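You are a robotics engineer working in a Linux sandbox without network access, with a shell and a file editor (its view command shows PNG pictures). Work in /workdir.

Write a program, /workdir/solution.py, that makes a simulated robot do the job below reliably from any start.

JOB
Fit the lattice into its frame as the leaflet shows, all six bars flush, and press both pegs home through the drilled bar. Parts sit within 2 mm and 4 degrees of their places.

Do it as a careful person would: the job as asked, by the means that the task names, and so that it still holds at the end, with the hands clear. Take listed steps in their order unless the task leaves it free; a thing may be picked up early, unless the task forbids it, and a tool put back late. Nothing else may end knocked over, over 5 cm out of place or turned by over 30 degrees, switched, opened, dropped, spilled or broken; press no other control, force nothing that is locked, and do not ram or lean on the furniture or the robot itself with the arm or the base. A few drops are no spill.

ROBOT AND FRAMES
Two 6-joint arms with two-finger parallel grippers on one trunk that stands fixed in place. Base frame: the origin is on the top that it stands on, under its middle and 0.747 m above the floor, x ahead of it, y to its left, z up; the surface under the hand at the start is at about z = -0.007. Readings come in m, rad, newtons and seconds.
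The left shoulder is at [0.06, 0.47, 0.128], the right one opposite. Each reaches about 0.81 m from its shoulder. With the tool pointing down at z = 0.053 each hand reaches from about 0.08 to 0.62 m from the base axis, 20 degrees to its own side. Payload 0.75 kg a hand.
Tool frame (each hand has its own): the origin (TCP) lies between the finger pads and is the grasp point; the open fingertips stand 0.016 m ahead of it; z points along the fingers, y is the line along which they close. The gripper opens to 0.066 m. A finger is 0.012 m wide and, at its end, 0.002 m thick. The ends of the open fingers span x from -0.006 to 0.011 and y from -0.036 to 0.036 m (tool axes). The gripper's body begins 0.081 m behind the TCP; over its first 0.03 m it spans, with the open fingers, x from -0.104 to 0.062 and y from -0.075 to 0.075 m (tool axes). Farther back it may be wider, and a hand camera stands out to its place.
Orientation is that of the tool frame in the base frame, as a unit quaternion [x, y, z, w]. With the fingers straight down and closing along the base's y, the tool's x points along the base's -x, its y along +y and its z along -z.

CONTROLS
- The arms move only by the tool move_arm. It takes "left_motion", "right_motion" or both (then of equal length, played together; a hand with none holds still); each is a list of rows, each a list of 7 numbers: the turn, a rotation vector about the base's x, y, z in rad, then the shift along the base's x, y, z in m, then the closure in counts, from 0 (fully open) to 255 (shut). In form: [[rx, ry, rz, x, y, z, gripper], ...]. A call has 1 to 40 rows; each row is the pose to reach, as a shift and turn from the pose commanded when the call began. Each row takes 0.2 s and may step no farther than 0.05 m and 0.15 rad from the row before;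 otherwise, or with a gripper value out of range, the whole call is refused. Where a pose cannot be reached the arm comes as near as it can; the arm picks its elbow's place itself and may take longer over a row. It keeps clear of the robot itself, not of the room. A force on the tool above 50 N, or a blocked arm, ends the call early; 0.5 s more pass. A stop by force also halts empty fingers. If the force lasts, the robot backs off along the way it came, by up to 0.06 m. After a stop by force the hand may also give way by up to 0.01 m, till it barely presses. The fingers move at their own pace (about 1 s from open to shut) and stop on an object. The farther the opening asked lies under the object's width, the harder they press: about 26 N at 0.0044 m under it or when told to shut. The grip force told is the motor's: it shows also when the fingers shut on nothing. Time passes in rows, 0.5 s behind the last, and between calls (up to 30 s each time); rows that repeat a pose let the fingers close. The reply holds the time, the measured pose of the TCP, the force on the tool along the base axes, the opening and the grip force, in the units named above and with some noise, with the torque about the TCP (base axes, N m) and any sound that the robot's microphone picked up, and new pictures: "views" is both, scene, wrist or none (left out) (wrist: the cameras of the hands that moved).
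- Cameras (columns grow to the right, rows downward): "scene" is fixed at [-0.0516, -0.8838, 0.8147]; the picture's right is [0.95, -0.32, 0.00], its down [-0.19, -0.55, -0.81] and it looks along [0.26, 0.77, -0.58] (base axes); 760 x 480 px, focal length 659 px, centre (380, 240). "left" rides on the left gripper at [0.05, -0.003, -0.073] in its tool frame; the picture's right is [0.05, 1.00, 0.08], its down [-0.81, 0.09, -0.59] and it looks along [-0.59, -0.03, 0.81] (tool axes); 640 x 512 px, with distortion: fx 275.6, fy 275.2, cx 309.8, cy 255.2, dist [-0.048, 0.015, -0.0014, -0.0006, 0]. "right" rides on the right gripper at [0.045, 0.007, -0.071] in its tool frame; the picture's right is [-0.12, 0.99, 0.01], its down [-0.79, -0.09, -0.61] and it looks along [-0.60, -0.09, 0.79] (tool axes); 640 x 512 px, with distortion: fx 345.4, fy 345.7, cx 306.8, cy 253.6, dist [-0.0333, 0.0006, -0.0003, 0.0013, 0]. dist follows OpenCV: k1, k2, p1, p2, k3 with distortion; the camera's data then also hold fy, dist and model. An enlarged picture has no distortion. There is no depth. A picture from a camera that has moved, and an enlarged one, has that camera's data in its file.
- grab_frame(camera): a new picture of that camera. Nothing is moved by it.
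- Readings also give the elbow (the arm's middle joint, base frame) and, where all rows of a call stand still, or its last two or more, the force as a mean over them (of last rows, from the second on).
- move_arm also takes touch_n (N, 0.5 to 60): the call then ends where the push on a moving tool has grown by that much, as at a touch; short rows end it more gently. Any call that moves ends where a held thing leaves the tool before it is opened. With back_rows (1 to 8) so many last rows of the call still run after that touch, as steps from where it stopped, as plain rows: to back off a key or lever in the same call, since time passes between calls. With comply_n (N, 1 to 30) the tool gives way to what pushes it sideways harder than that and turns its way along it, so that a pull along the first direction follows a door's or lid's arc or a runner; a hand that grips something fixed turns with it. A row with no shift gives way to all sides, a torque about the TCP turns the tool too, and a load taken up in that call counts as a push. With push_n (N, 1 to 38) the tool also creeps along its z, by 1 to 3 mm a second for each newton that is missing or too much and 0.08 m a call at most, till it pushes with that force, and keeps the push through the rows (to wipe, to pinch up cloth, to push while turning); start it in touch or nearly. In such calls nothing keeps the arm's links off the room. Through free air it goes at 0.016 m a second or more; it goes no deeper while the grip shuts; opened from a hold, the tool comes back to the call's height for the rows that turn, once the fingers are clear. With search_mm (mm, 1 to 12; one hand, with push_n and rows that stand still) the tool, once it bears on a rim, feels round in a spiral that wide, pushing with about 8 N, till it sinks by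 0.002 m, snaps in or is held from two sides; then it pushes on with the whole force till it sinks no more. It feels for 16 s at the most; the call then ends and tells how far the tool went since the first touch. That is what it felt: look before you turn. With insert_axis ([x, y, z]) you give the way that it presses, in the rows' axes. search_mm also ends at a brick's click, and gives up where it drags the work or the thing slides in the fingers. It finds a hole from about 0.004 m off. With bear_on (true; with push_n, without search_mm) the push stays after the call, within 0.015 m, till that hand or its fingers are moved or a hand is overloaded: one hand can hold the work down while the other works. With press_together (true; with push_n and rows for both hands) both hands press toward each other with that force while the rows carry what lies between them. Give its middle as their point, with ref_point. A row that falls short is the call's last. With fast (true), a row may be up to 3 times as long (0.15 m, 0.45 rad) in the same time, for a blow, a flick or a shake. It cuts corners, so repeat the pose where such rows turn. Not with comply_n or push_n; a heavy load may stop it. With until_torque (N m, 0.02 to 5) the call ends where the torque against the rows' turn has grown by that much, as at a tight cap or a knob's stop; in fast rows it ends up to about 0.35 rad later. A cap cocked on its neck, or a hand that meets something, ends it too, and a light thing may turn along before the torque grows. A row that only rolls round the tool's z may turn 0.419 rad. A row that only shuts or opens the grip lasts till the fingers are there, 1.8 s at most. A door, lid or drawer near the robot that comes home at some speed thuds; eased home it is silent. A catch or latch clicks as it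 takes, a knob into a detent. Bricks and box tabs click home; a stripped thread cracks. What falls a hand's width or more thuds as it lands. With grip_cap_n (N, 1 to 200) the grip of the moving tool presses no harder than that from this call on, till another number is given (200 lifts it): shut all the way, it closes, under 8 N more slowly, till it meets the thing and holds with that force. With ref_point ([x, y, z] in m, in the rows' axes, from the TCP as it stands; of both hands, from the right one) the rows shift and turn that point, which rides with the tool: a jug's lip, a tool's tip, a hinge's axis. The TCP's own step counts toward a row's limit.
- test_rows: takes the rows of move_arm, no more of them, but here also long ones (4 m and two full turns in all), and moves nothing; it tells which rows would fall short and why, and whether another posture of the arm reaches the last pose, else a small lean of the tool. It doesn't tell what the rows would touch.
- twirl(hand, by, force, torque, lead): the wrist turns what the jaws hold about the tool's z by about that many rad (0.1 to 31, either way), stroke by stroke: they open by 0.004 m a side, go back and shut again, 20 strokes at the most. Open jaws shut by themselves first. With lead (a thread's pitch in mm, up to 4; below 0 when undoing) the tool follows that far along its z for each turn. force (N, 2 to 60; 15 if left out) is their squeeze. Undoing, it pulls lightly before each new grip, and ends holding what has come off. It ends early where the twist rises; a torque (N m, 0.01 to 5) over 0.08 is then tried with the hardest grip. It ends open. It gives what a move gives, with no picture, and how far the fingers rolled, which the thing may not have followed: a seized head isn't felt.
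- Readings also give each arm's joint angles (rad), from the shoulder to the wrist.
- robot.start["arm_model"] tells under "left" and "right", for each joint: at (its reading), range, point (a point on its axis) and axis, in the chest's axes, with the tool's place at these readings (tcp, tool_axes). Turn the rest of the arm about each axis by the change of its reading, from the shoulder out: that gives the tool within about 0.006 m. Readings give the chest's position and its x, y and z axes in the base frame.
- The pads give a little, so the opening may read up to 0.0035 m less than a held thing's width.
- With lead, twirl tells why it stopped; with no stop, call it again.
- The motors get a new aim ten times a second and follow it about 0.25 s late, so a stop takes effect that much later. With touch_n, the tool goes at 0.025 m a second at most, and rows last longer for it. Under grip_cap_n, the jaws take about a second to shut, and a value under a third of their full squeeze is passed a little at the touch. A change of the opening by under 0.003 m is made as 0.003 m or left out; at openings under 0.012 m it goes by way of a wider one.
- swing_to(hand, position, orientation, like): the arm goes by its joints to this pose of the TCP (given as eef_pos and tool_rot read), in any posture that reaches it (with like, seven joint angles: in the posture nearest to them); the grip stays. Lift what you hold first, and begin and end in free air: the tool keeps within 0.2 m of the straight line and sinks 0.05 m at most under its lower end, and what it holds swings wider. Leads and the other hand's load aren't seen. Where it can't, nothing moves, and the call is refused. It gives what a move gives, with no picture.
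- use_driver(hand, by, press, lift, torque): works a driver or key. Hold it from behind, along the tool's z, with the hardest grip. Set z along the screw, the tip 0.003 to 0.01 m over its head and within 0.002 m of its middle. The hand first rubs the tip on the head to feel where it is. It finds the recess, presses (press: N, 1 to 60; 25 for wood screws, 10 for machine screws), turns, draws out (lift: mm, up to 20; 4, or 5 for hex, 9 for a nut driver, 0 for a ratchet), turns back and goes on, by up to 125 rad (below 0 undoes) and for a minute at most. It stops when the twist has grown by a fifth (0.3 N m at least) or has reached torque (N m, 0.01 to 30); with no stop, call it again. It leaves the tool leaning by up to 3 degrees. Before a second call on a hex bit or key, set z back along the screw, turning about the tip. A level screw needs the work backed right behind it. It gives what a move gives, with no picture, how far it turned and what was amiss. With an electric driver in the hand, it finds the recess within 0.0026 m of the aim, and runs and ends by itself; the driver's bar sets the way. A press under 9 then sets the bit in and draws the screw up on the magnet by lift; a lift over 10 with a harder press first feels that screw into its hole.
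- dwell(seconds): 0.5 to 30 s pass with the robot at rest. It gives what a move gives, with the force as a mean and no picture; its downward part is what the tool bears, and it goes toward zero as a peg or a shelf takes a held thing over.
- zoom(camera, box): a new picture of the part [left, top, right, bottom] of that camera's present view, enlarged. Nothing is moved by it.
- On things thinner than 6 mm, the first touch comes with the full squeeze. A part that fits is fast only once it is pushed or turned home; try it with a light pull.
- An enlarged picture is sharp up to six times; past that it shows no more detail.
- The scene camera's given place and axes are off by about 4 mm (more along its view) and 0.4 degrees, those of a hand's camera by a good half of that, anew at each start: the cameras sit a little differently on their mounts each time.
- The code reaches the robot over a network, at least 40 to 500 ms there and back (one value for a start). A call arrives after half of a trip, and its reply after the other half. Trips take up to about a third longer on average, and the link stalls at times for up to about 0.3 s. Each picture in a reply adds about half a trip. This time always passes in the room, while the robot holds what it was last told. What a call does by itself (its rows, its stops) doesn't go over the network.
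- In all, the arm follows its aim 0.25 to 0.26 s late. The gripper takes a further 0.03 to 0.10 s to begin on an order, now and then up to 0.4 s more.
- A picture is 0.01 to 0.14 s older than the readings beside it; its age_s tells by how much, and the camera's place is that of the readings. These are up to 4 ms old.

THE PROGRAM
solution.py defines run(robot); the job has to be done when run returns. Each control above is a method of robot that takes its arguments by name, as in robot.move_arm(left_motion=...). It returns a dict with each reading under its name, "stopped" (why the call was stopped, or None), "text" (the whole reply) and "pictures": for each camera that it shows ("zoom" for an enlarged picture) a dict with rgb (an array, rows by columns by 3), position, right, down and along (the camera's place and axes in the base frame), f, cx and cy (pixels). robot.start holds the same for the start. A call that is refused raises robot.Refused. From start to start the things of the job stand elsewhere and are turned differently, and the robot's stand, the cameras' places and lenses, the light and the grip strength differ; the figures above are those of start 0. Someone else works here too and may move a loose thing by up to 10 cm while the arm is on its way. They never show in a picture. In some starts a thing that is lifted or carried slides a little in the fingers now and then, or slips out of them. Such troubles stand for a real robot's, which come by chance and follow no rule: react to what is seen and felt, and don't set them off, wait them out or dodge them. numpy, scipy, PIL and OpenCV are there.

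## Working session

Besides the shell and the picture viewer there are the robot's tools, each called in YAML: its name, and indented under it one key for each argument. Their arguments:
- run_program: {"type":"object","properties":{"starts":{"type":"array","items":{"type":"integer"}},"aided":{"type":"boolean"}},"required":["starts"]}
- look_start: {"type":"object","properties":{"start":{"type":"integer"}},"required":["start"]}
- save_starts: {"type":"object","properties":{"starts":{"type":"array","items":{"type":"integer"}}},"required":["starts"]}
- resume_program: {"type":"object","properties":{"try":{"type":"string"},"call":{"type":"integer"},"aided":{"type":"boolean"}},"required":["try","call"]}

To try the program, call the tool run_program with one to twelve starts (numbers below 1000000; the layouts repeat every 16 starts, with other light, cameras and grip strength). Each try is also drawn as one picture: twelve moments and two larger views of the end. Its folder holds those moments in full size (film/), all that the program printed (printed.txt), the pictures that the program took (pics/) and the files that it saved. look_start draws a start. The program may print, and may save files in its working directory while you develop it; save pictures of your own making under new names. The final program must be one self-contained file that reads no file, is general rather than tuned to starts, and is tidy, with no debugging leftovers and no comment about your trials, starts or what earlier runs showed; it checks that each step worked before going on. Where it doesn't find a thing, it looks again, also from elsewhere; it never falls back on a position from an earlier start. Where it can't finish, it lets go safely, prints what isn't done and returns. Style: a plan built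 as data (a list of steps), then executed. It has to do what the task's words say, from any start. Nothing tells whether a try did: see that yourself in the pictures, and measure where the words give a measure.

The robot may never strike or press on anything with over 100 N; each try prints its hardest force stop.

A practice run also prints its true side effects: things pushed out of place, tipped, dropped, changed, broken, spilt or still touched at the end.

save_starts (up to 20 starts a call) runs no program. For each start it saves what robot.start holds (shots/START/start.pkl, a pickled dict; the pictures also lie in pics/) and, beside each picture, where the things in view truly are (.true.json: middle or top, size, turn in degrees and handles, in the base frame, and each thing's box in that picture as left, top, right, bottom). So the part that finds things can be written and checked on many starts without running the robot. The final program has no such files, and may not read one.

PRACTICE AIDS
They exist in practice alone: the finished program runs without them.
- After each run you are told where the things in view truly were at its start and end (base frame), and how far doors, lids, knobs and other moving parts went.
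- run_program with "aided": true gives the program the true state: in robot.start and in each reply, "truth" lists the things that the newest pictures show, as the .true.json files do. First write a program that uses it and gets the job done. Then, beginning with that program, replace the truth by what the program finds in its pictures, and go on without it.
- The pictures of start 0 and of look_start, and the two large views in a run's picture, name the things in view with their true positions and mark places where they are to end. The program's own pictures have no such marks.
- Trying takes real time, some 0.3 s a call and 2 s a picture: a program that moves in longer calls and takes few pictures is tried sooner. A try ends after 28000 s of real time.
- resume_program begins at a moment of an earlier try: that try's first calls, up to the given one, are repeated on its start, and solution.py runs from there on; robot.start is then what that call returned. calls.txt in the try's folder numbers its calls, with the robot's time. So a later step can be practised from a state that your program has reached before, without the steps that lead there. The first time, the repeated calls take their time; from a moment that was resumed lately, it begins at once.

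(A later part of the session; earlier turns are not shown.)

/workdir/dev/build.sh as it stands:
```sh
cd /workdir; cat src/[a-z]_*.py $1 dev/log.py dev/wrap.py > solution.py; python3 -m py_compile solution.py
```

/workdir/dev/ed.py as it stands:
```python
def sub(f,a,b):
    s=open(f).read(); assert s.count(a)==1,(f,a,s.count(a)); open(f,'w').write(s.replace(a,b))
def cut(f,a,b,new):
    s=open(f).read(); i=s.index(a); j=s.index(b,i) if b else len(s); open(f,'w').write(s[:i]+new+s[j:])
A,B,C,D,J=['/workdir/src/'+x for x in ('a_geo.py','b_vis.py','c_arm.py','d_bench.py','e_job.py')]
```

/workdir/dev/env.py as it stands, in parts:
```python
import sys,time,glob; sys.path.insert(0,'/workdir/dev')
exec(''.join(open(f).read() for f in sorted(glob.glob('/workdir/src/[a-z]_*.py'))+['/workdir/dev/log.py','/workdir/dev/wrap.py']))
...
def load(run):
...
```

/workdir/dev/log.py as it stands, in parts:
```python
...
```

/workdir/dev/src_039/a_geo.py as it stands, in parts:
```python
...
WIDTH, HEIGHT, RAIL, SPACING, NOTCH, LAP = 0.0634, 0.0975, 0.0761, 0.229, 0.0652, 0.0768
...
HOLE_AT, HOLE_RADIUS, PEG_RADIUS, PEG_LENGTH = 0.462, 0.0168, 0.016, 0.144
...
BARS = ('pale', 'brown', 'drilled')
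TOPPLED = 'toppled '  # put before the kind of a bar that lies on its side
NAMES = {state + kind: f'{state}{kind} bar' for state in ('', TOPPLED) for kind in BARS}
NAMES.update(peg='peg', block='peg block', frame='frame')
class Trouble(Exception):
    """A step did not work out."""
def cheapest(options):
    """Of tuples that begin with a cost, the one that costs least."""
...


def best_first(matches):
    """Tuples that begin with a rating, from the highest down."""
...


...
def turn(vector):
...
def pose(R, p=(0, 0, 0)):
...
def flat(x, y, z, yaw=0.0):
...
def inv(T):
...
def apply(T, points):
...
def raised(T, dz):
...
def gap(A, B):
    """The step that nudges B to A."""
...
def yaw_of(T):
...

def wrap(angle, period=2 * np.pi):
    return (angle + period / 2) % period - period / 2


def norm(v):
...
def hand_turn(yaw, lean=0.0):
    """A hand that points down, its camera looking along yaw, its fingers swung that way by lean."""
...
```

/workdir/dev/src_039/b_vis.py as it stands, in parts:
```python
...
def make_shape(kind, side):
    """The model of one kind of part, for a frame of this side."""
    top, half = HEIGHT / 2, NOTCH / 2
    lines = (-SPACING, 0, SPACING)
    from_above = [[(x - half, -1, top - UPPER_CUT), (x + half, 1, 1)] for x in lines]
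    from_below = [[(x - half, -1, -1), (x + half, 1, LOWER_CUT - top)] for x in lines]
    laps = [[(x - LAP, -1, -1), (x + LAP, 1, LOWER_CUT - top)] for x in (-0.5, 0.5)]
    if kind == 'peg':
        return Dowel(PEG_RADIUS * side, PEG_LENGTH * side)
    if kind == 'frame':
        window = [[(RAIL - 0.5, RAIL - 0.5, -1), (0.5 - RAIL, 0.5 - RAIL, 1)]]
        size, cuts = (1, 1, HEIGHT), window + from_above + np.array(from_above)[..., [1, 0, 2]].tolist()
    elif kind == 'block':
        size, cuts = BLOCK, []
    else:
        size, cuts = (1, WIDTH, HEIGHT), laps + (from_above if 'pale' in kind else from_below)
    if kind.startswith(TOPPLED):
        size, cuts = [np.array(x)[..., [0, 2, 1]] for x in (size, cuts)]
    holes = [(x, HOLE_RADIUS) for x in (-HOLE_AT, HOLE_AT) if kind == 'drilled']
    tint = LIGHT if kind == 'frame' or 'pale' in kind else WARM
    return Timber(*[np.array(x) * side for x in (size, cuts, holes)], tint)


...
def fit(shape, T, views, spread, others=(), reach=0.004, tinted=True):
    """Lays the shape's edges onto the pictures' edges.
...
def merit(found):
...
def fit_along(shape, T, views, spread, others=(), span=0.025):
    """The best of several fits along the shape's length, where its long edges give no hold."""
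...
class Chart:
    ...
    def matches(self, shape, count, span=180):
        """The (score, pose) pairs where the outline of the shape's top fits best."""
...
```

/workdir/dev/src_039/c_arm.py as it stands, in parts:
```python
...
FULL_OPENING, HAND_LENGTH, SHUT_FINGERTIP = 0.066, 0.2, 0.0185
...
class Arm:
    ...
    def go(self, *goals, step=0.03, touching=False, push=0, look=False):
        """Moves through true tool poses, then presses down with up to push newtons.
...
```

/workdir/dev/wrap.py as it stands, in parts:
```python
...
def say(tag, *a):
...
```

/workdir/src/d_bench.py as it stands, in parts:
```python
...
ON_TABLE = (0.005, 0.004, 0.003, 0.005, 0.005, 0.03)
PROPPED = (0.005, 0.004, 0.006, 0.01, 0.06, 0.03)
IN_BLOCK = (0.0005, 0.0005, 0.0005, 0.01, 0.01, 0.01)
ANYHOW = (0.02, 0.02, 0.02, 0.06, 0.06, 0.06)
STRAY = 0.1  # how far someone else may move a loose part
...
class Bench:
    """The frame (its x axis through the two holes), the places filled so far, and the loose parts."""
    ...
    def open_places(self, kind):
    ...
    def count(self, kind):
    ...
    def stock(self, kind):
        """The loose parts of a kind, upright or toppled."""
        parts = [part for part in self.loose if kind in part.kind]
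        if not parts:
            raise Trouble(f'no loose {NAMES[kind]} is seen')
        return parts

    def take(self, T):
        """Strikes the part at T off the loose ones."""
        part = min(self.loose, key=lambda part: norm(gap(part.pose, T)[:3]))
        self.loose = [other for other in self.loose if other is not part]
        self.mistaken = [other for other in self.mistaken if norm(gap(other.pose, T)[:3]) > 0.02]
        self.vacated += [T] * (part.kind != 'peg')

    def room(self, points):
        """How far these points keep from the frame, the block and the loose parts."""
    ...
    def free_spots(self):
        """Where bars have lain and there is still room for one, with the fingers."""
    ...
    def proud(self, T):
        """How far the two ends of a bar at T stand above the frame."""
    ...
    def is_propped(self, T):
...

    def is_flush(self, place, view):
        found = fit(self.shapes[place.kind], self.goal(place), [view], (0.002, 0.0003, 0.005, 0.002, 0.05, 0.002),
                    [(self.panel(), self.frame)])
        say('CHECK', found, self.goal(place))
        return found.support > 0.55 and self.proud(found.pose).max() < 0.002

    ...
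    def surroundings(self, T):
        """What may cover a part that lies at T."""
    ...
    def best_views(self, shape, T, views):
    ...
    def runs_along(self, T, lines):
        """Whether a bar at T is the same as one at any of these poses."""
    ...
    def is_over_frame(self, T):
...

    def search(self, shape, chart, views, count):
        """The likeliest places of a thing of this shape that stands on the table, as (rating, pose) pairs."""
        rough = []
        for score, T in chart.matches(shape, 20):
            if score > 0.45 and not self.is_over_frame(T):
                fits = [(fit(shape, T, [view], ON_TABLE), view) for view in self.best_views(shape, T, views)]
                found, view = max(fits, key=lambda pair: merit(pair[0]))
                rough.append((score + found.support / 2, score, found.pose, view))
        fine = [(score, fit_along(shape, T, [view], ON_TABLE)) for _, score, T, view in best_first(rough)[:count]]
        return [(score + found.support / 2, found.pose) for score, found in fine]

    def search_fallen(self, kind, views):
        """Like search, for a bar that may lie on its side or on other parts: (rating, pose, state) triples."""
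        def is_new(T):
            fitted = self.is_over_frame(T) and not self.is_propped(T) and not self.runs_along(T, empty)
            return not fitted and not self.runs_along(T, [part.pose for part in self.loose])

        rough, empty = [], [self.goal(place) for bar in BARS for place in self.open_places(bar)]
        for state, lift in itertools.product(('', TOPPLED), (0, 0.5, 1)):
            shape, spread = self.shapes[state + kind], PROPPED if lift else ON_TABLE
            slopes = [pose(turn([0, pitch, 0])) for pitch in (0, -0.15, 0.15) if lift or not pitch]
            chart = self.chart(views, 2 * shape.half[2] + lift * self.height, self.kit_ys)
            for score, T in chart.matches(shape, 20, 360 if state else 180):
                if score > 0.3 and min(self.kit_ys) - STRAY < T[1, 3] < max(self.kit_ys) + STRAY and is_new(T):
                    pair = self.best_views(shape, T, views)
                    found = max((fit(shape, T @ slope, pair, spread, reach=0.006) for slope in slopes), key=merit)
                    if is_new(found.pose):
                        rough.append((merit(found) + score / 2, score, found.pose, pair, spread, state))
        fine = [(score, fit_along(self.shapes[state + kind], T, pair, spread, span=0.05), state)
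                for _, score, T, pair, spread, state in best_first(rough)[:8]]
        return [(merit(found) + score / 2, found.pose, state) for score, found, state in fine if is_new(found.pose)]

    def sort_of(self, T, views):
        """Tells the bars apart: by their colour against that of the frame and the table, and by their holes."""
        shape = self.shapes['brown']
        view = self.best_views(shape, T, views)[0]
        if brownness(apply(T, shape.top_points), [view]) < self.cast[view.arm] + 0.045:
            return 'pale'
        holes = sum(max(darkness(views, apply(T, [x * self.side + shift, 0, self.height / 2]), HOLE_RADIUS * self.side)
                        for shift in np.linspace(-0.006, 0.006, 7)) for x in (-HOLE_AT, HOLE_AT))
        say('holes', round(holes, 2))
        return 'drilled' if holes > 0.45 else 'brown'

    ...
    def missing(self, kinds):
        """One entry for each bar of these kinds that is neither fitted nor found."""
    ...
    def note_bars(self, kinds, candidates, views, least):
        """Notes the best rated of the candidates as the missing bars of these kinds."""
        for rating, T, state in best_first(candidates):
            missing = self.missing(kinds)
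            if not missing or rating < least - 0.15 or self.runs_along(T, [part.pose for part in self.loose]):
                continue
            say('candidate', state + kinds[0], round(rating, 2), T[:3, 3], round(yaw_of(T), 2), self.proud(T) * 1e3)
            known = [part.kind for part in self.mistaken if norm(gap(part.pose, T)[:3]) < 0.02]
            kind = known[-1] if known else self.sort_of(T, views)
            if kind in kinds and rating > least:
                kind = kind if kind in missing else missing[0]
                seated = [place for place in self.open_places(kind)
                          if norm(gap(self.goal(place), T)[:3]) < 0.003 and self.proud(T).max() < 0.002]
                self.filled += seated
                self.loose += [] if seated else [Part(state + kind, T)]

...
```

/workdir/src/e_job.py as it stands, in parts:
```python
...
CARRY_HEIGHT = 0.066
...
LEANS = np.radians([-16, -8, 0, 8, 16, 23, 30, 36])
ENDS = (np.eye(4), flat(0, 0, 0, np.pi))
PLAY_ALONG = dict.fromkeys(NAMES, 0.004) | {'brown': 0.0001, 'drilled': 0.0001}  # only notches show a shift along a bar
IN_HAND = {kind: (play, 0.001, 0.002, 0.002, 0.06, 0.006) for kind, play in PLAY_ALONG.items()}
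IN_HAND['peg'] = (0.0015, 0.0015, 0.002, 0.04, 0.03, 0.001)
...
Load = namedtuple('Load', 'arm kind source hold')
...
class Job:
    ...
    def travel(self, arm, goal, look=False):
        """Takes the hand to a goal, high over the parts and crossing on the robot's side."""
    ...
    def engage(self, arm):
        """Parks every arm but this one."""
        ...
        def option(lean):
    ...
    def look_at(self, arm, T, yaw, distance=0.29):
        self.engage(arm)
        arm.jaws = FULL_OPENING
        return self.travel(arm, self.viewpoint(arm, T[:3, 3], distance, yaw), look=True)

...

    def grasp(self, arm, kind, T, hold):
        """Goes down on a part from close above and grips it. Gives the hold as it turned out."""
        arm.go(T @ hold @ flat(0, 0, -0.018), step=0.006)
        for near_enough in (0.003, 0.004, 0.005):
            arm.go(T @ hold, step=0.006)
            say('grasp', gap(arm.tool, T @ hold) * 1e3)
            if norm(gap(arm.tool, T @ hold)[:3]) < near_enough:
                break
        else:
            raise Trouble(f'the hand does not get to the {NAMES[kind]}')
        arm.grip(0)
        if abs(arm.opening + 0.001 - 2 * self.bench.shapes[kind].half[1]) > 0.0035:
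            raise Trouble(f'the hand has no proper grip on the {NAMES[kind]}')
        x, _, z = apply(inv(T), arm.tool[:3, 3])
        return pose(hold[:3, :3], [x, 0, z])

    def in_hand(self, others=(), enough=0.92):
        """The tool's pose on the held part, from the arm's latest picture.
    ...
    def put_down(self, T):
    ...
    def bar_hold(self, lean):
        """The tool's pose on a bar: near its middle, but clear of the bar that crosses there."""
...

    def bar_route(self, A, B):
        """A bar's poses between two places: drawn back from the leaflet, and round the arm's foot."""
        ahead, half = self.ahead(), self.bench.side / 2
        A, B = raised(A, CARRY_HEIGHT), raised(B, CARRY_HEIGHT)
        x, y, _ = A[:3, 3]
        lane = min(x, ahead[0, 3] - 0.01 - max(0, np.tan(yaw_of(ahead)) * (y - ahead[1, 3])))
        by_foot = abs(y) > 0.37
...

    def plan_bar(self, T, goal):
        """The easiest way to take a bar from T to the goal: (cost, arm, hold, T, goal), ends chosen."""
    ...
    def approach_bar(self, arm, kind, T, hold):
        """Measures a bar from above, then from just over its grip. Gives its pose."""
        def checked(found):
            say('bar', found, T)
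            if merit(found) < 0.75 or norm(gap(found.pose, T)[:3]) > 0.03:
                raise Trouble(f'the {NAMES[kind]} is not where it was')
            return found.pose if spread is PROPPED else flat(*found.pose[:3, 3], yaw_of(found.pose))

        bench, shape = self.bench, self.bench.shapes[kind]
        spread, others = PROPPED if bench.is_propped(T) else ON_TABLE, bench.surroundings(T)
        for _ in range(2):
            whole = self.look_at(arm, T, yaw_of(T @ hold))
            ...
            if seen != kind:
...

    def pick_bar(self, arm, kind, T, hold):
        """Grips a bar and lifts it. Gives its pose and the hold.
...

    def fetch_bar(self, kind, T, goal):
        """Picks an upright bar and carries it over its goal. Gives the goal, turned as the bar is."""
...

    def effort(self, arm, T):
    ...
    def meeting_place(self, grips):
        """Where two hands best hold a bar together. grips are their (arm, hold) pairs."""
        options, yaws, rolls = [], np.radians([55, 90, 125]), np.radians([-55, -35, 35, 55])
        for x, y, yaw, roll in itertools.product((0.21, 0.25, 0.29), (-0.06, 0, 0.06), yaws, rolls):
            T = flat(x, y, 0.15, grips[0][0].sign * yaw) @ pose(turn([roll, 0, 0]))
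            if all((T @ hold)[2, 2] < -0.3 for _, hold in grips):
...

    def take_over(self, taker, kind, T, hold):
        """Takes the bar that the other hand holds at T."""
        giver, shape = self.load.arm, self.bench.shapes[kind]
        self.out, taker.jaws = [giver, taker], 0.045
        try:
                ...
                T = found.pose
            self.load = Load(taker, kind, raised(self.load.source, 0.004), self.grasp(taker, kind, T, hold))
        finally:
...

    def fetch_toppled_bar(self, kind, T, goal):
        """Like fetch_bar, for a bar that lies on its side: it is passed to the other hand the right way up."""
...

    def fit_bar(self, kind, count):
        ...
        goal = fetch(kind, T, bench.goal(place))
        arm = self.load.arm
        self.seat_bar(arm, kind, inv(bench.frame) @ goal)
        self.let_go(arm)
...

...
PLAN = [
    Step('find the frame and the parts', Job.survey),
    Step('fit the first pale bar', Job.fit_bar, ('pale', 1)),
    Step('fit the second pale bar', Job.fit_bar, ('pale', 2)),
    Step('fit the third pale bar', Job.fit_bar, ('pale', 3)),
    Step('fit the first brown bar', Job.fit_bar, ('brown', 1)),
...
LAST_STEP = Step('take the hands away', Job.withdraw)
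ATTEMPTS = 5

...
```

```bash
cd /workdir && cat > /tmp/e.py <<'EOF'
import sys; sys.path.insert(0,'/workdir/dev')
from ed import *
# shapes
sub(A, "TOPPLED = 'toppled '  # put before the kind of a bar that lies on its side\n",
 "TOPPLED, UPTURNED = 'toppled ', 'upturned '  # put before the kind of a bar that lies on its side, or upside down\nSTATES = ('', TOPPLED, UPTURNED)\n")
sub(A, "for state in ('', TOPPLED) for kind in BARS}", "for state in STATES for kind in BARS}")
sub(A, "def wrap(angle", '''def roll_of(T):
    return np.arctan2(T[2, 1], T[2, 2])


def unrolled(T):
    return T @ pose(turn([-roll_of(T), 0, 0]))


def wrap(angle''')
sub(B, "    holes = [(x, HOLE_RADIUS)", "    if kind.startswith(UPTURNED):\n        cuts = np.sort(np.array(cuts) * [1, 1, -1], axis=1)\n    holes = [(x, HOLE_RADIUS)")
# bench
sub(D, "IN_BLOCK = ", "LEANING = (0.005, 0.004, 0.006, 0.2, 0.06, 0.03)\nIN_BLOCK = ")
sub(D, '"""The loose parts of a kind, upright or toppled."""', '"""The loose parts of a kind, whichever way up."""')
sub(D, "self.vacated += [T] * (part.kind != 'peg')", "self.vacated += [T] * (part.kind in BARS and not self.is_propped(T))")
sub(D, "    def is_flush(self", '''    def is_leaning(self, T):
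        return abs(roll_of(T)) > 0.25

    def is_flush(self''')
sub(D, "    def search(self, shape", '''    def is_fixed(self, T):
        """Whether what seems to be a loose bar at T is a rail, or a bar that is in."""
        empty = [self.goal(place) for kind in BARS for place in self.open_places(kind)]
        return self.is_over_frame(T) and self.proud(T).max() < 0.65 * self.height and not self.runs_along(T, empty)

    def search(self, shape''')
cut(D, "    def search_fallen(self", "    def sort_of(self", '''    def postures(self, state, lift):
        """How a fallen bar may lie beneath the face that it shows: (pose from that of a flat one, spread) pairs."""
        options = [(np.eye(4), PROPPED if lift else ON_TABLE)]
        options += [(pose(turn([0, pitch, 0])), PROPPED) for pitch in (-0.15, 0.15) if lift]
        return options + [(pose(turn([0.7 * way, 0, 0]), [0, 0.005 * way, 0.006]), LEANING)
                          for way in (-1, 1) if state == TOPPLED]

    def search_fallen(self, kind, views):
        """Like search, for a bar that may lie on any face or on other parts: (rating, pose, state) triples."""
        def is_new(T):
            return not self.is_fixed(T) and not self.runs_along(T, [part.pose for part in self.loose])

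        rough = []
        for state, lift in itertools.product(STATES, (0, 0.5, 1)):
            shape = self.shapes[state + kind]
            chart = self.chart(views, 2 * shape.half[2] + lift * self.height, self.kit_ys)
            for score, T in chart.matches(shape, 20, 360 if state == TOPPLED else 180):
                if score > 0.3 and min(self.kit_ys) - STRAY < T[1, 3] < max(self.kit_ys) + STRAY and is_new(T):
                    pair = self.best_views(shape, T, views)
                    found, spread = max(((fit(shape, T @ posture, pair, spread, reach=0.006), spread)
                                         for posture, spread in self.postures(state, lift)), key=lambda f: merit(f[0]))
                    if is_new(found.pose):
                        rough.append((merit(found) + score / 2, score, found.pose, pair, spread, state))
        fine = [(score, fit_along(self.shapes[state + kind], T, pair, spread, span=0.05), state)
                for _, score, T, pair, spread, state in best_first(rough)[:10]]
        return [(merit(found) + score / 2, found.pose, state) for score, found, state in fine if is_new(found.pose)]

    def way_up(self, kind, T, views):
        """The state of a bar that stands on edge: upright or upturned."""
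        pair = self.best_views(self.shapes[kind], T, views)
        merits = [merit(fit_along(self.shapes[state + kind], T, pair, ON_TABLE)) for state in ('', UPTURNED)]
        say('way', kind, np.array(merits))
        return UPTURNED if merits[1] > merits[0] else ''

''')
sub(D, "                kind = kind if kind in missing else missing[0]\n", "                kind = kind if kind in missing else missing[0]\n                state = state if state == TOPPLED else self.way_up(kind, T, views)\n")
sub(D, "round(yaw_of(T), 2), self.proud(T) * 1e3)", "round(yaw_of(T), 2), self.proud(T) * 1e3, round(roll_of(T), 2))")
# job
sub(J, "ENDS = (np.eye(4), flat(0, 0, 0, np.pi))\n", "ENDS = (np.eye(4), flat(0, 0, 0, np.pi))\nQUARTER = pose(turn([-np.pi / 2, 0, 0]))  # from an upturned bar's axes to a toppled one's, and on to an upright one's\n")
cut(J, "PLAY_ALONG = ", "IN_HAND = ", "SMOOTH = ('brown', 'drilled', UPTURNED + 'pale')  # no notch on their top shows a shift along them\nPLAY_ALONG = {kind: 0.0001 if kind in SMOOTH else 0.004 for kind in NAMES}\n")
sub(J, '''        self.engage(arm)
        arm.jaws = FULL_OPENING
        return self.travel(arm, self.viewpoint''', '''        self.engage(arm)
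        self.load, arm.jaws = None, FULL_OPENING
        return self.travel(arm, self.viewpoint''')
cut(J, "    def grasp(self", "        x, _, z = apply(inv(T), arm.tool", '''    def grasp(self, arm, kind, T, hold, width_play=0.0035):
        """Goes down on a part from close above and grips it. Gives the hold as it turned out.

        The fingers shut even where one is held up on a neighbour, which draws the part away from that.
        """
        arm.go(T @ hold @ flat(0, 0, -0.018), step=0.006)
        for near_enough in (0.003, 0.004, 0.005):
            arm.go(T @ hold, step=0.006)
            say('grasp', gap(arm.tool, T @ hold) * 1e3)
            arrived = norm(gap(arm.tool, T @ hold)[:3]) < near_enough
            if arrived:
                break
        arm.grip(0)
        say('width', round(arm.opening * 1e3, 1))
        if not arrived or abs(arm.opening + 0.001 - 2 * self.bench.shapes[kind].half[1]) > width_play:
            raise Trouble(f'the hand has no proper grip on the {NAMES[kind]}')
''')
sub(J, "    def bar_route(self", '''    def side_hold(self, lean):
        """The tool's pose on a toppled bar: so far from its middle that the other hand has room."""
        return pose(hand_turn(0, lean), [-0.17 * self.bench.side, 0, WIDTH * self.bench.side / 2 + 0.005])

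    def bar_route(self''')
sub(J, "if merit(found) < 0.75 or norm(gap(found.pose, T)[:3]) > 0.03:", "if merit(found) < 0.75 or norm(gap(found.pose, T)[:3]) > 0.03 or bench.is_fixed(found.pose):")
sub(J, "return found.pose if spread is PROPPED else flat(*found.pose[:3, 3], yaw_of(found.pose))", "return flat(*found.pose[:3, 3], yaw_of(found.pose)) if spread is ON_TABLE else found.pose")
sub(J, '''        bench, shape = self.bench, self.bench.shapes[kind]
        spread, others = PROPPED if bench.is_propped(T) else ON_TABLE, bench.surroundings(T)
''', '''        bench, shape, others = self.bench, self.bench.shapes[kind], self.bench.surroundings(T)
        spread = LEANING if bench.is_leaning(T) else PROPPED if bench.is_propped(T) else ON_TABLE
''')
sub(J, "    def fetch_bar(self", '''    def lay_flat(self, kind, T):
        """Takes a bar that leans on something to a free spot, where it tips onto one of its faces."""
        self.bench.take(T)
        options = [self.plan_bar(unrolled(T), spot) for spot in self.bench.free_spots()]
        cost, arm, hold, level, spot = cheapest(options or [[np.inf] * 5])
        say('plan', 'leaning', round(cost, 2))
        if cost == np.inf:
            raise Trouble(f'there is no room to lay the {NAMES[kind]} down')
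        level = unrolled(self.approach_bar(arm, kind, T, inv(T) @ level @ hold) @ inv(T) @ level)
        self.load = Load(arm, kind, spot, self.grasp(arm, kind, level, raised(hold, -0.003), width_play=0.012))
        self.put_down(spot)

    def fetch_bar(self''')
sub(J, '''        options, yaws, rolls = [], np.radians([55, 90, 125]), np.radians([-55, -35, 35, 55])
''', '''        way = grips[0][0].sign * np.sign(grips[0][1][0, 3])
        options, yaws, rolls = [], way * np.radians([55, 90, 125]), np.radians([-55, -35, 35, 55])
''')
sub(J, "flat(x, y, 0.15, grips[0][0].sign * yaw)", "flat(x, y, 0.15, yaw)")
cut(J, "    def take_over(self", "        self.out, taker.jaws", '''    def hand_over(self, kind, change, hold):
        """Passes the held bar to the other hand. That takes it as this kind, whose axes differ by change."""
        giver, held, source, grip = self.load
        taker, shape = self.arms[giver is self.arms[0]], self.bench.shapes[kind]
        source = raised(source, shape.half[2] - self.bench.shapes[held].half[2])
        meeting = self.meeting_place([(giver, inv(change) @ grip), (taker, hold)])
        giver.go(meeting @ inv(change) @ grip, step=0.02, look=True)
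        T = giver.tool @ inv(self.in_hand()) @ change
''')
sub(J, "Load(taker, kind, raised(self.load.source, 0.004), ", "Load(taker, kind, source, ")
cut(J, "    def fetch_toppled_bar(self", "        arm = self.load.arm\n        self.seat_bar", '''    def fetch_fallen_bar(self, state, kind, T, goal):
        """Like fetch_bar, for a bar on another face. Each pass from hand to hand rights it by a quarter turn."""
        picks, fits, leans = [], [], LEANS[LEANS > 0.2]
        for arm, lean, end in itertools.product(self.arms, leans, ENDS):
            hold = self.bar_hold(lean)
            grip = end @ (hold if state == UPTURNED else self.side_hold(lean))
            picks.append((self.effort(arm, T @ grip) + lean, arm, grip, end))
            fits.append((self.effort(arm, goal @ end @ hold) + lean, arm, hold, goal @ end))
        first, picker, grip, end = cheapest(picks)
        second, fitter, hold, goal = cheapest(option for option in fits if (option[1] is picker) == (state == UPTURNED))
        say('plan', state, picker.name, round(first + second, 2), np.degrees(np.arcsin(hold[0, 2])).round())
        if first + second == np.inf:
            raise Trouble(f'the {NAMES[state + kind]} is out of reach')
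        T, grip = self.pick_bar(picker, state + kind, T, grip)
        way = self.bar_route(T, goal)[:-1]
        picker.go(*[S @ grip for S in way + [raised(way[-1], 0.05)]], step=0.02)
        if state == UPTURNED:
            self.hand_over(TOPPLED + kind, ENDS[1] @ QUARTER, end @ self.side_hold(leans[0]))
        self.hand_over(kind, QUARTER @ end @ ENDS[1], hold)
        fitter.go(*[raised(goal, z) @ self.load.hold for z in (2 * CARRY_HEIGHT, CARRY_HEIGHT)], step=0.02, look=True)
        return goal

    def fit_bar(self, kind, count):
        """Fits a bar of this kind, so that count of them are in. Fallen bars come first, then the leftmost."""
        bench = self.bench
        if bench.count(kind) >= count:
            return
        part = max(bench.stock(kind), key=lambda p: p.pose[1, 3] + 2 * (p.kind != kind or bench.is_propped(p.pose)))
        state, T = part.kind.removesuffix(kind), part.pose
        if bench.is_leaning(T):
            self.lay_flat(*part)
            raise Trouble(f'the {NAMES[kind]} had to be laid flat first')
        side = {TOPPLED: -T[1, 3], UPTURNED: T[1, 3]}.get(state, 1)
        place = max(bench.open_places(kind), key=lambda p: side * bench.goal(p)[1, 3])
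        goal = bench.goal(place)
        goal = self.fetch_fallen_bar(state, kind, unrolled(T), goal) if state else self.fetch_bar(kind, T, goal)
''')
sub(J, "ATTEMPTS = 5", "ATTEMPTS = 7")
EOF
python3 /tmp/e.py && python3 dev/final.py && cat > dev/resume.py <<'EOF'

# practice only: for tries resumed after a slip, which have not seen where the bars lay
_free = Bench.free_spots
def _spots(self):
    self.vacated += [flat(0.29, 0.24, self.frame[2, 3], 0.17)]
    return _free(self)
Bench.free_spots = _spots
del PLAN[4:]
EOF
sh dev/build.sh dev/resume.py; sed -n 22,34p runs/040_start126/calls.txt | tr '\n' ';'; echo; sed -n 40,58p runs/040_start40961/calls.txt | tr '\n' ';'
```

```text
1571 lines; long: []
22 110.2 s move_arm;23 113.7 s move_arm;24 115.8 s move_arm;25 117.0 s move_arm;26 118.4 s move_arm;27 119.9 s move_arm;28 122.3 s move_arm;29 123.8 s move_arm;30 124.7 s move_arm;31 126.0 s move_arm;32 127.6 s move_arm;33 132.5 s move_arm;34 134.6 s move_arm;
40 154.4 s move_arm;41 157.6 s move_arm;42 159.4 s move_arm;43 160.6 s move_arm;44 162.0 s move_arm;45 164.2 s move_arm;46 165.6 s move_arm;47 166.4 s move_arm;48 167.8 s move_arm;49 169.4 s move_arm;50 174.0 s move_arm;51 176.1 s move_arm;52 178.1 s move_arm;53 180.2 s move_arm;54 181.7 s move_arm;55 184.6 s move_arm;56 187.8 s move_arm;57 189.8 s move_arm;58 191.9 s move_arm;
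```

```bash
cd /workdir && ls && wc -l src/* && cat dev/build.sh && cat dev/resume.py
```

```text
__pycache__
dev
pics
runs
shots
solution.py
src
start0
v
  118 src/a_geo.py
  306 src/b_vis.py
  226 src/c_arm.py
  322 src/d_bench.py
  639 src/e_job.py
 1611 total
cd /workdir; cat src/[a-z]_*.py $1 dev/log.py dev/wrap.py > solution.py; python3 -m py_compile solution.py

# practice only: for tries resumed after a slip, which have not seen where the bars lay
_free = Bench.free_spots
def _spots(self):
    self.vacated += [flat(0.29, 0.24, self.frame[2, 3], 0.17)]
    return _free(self)
Bench.free_spots = _spots
del PLAN[4:]
```

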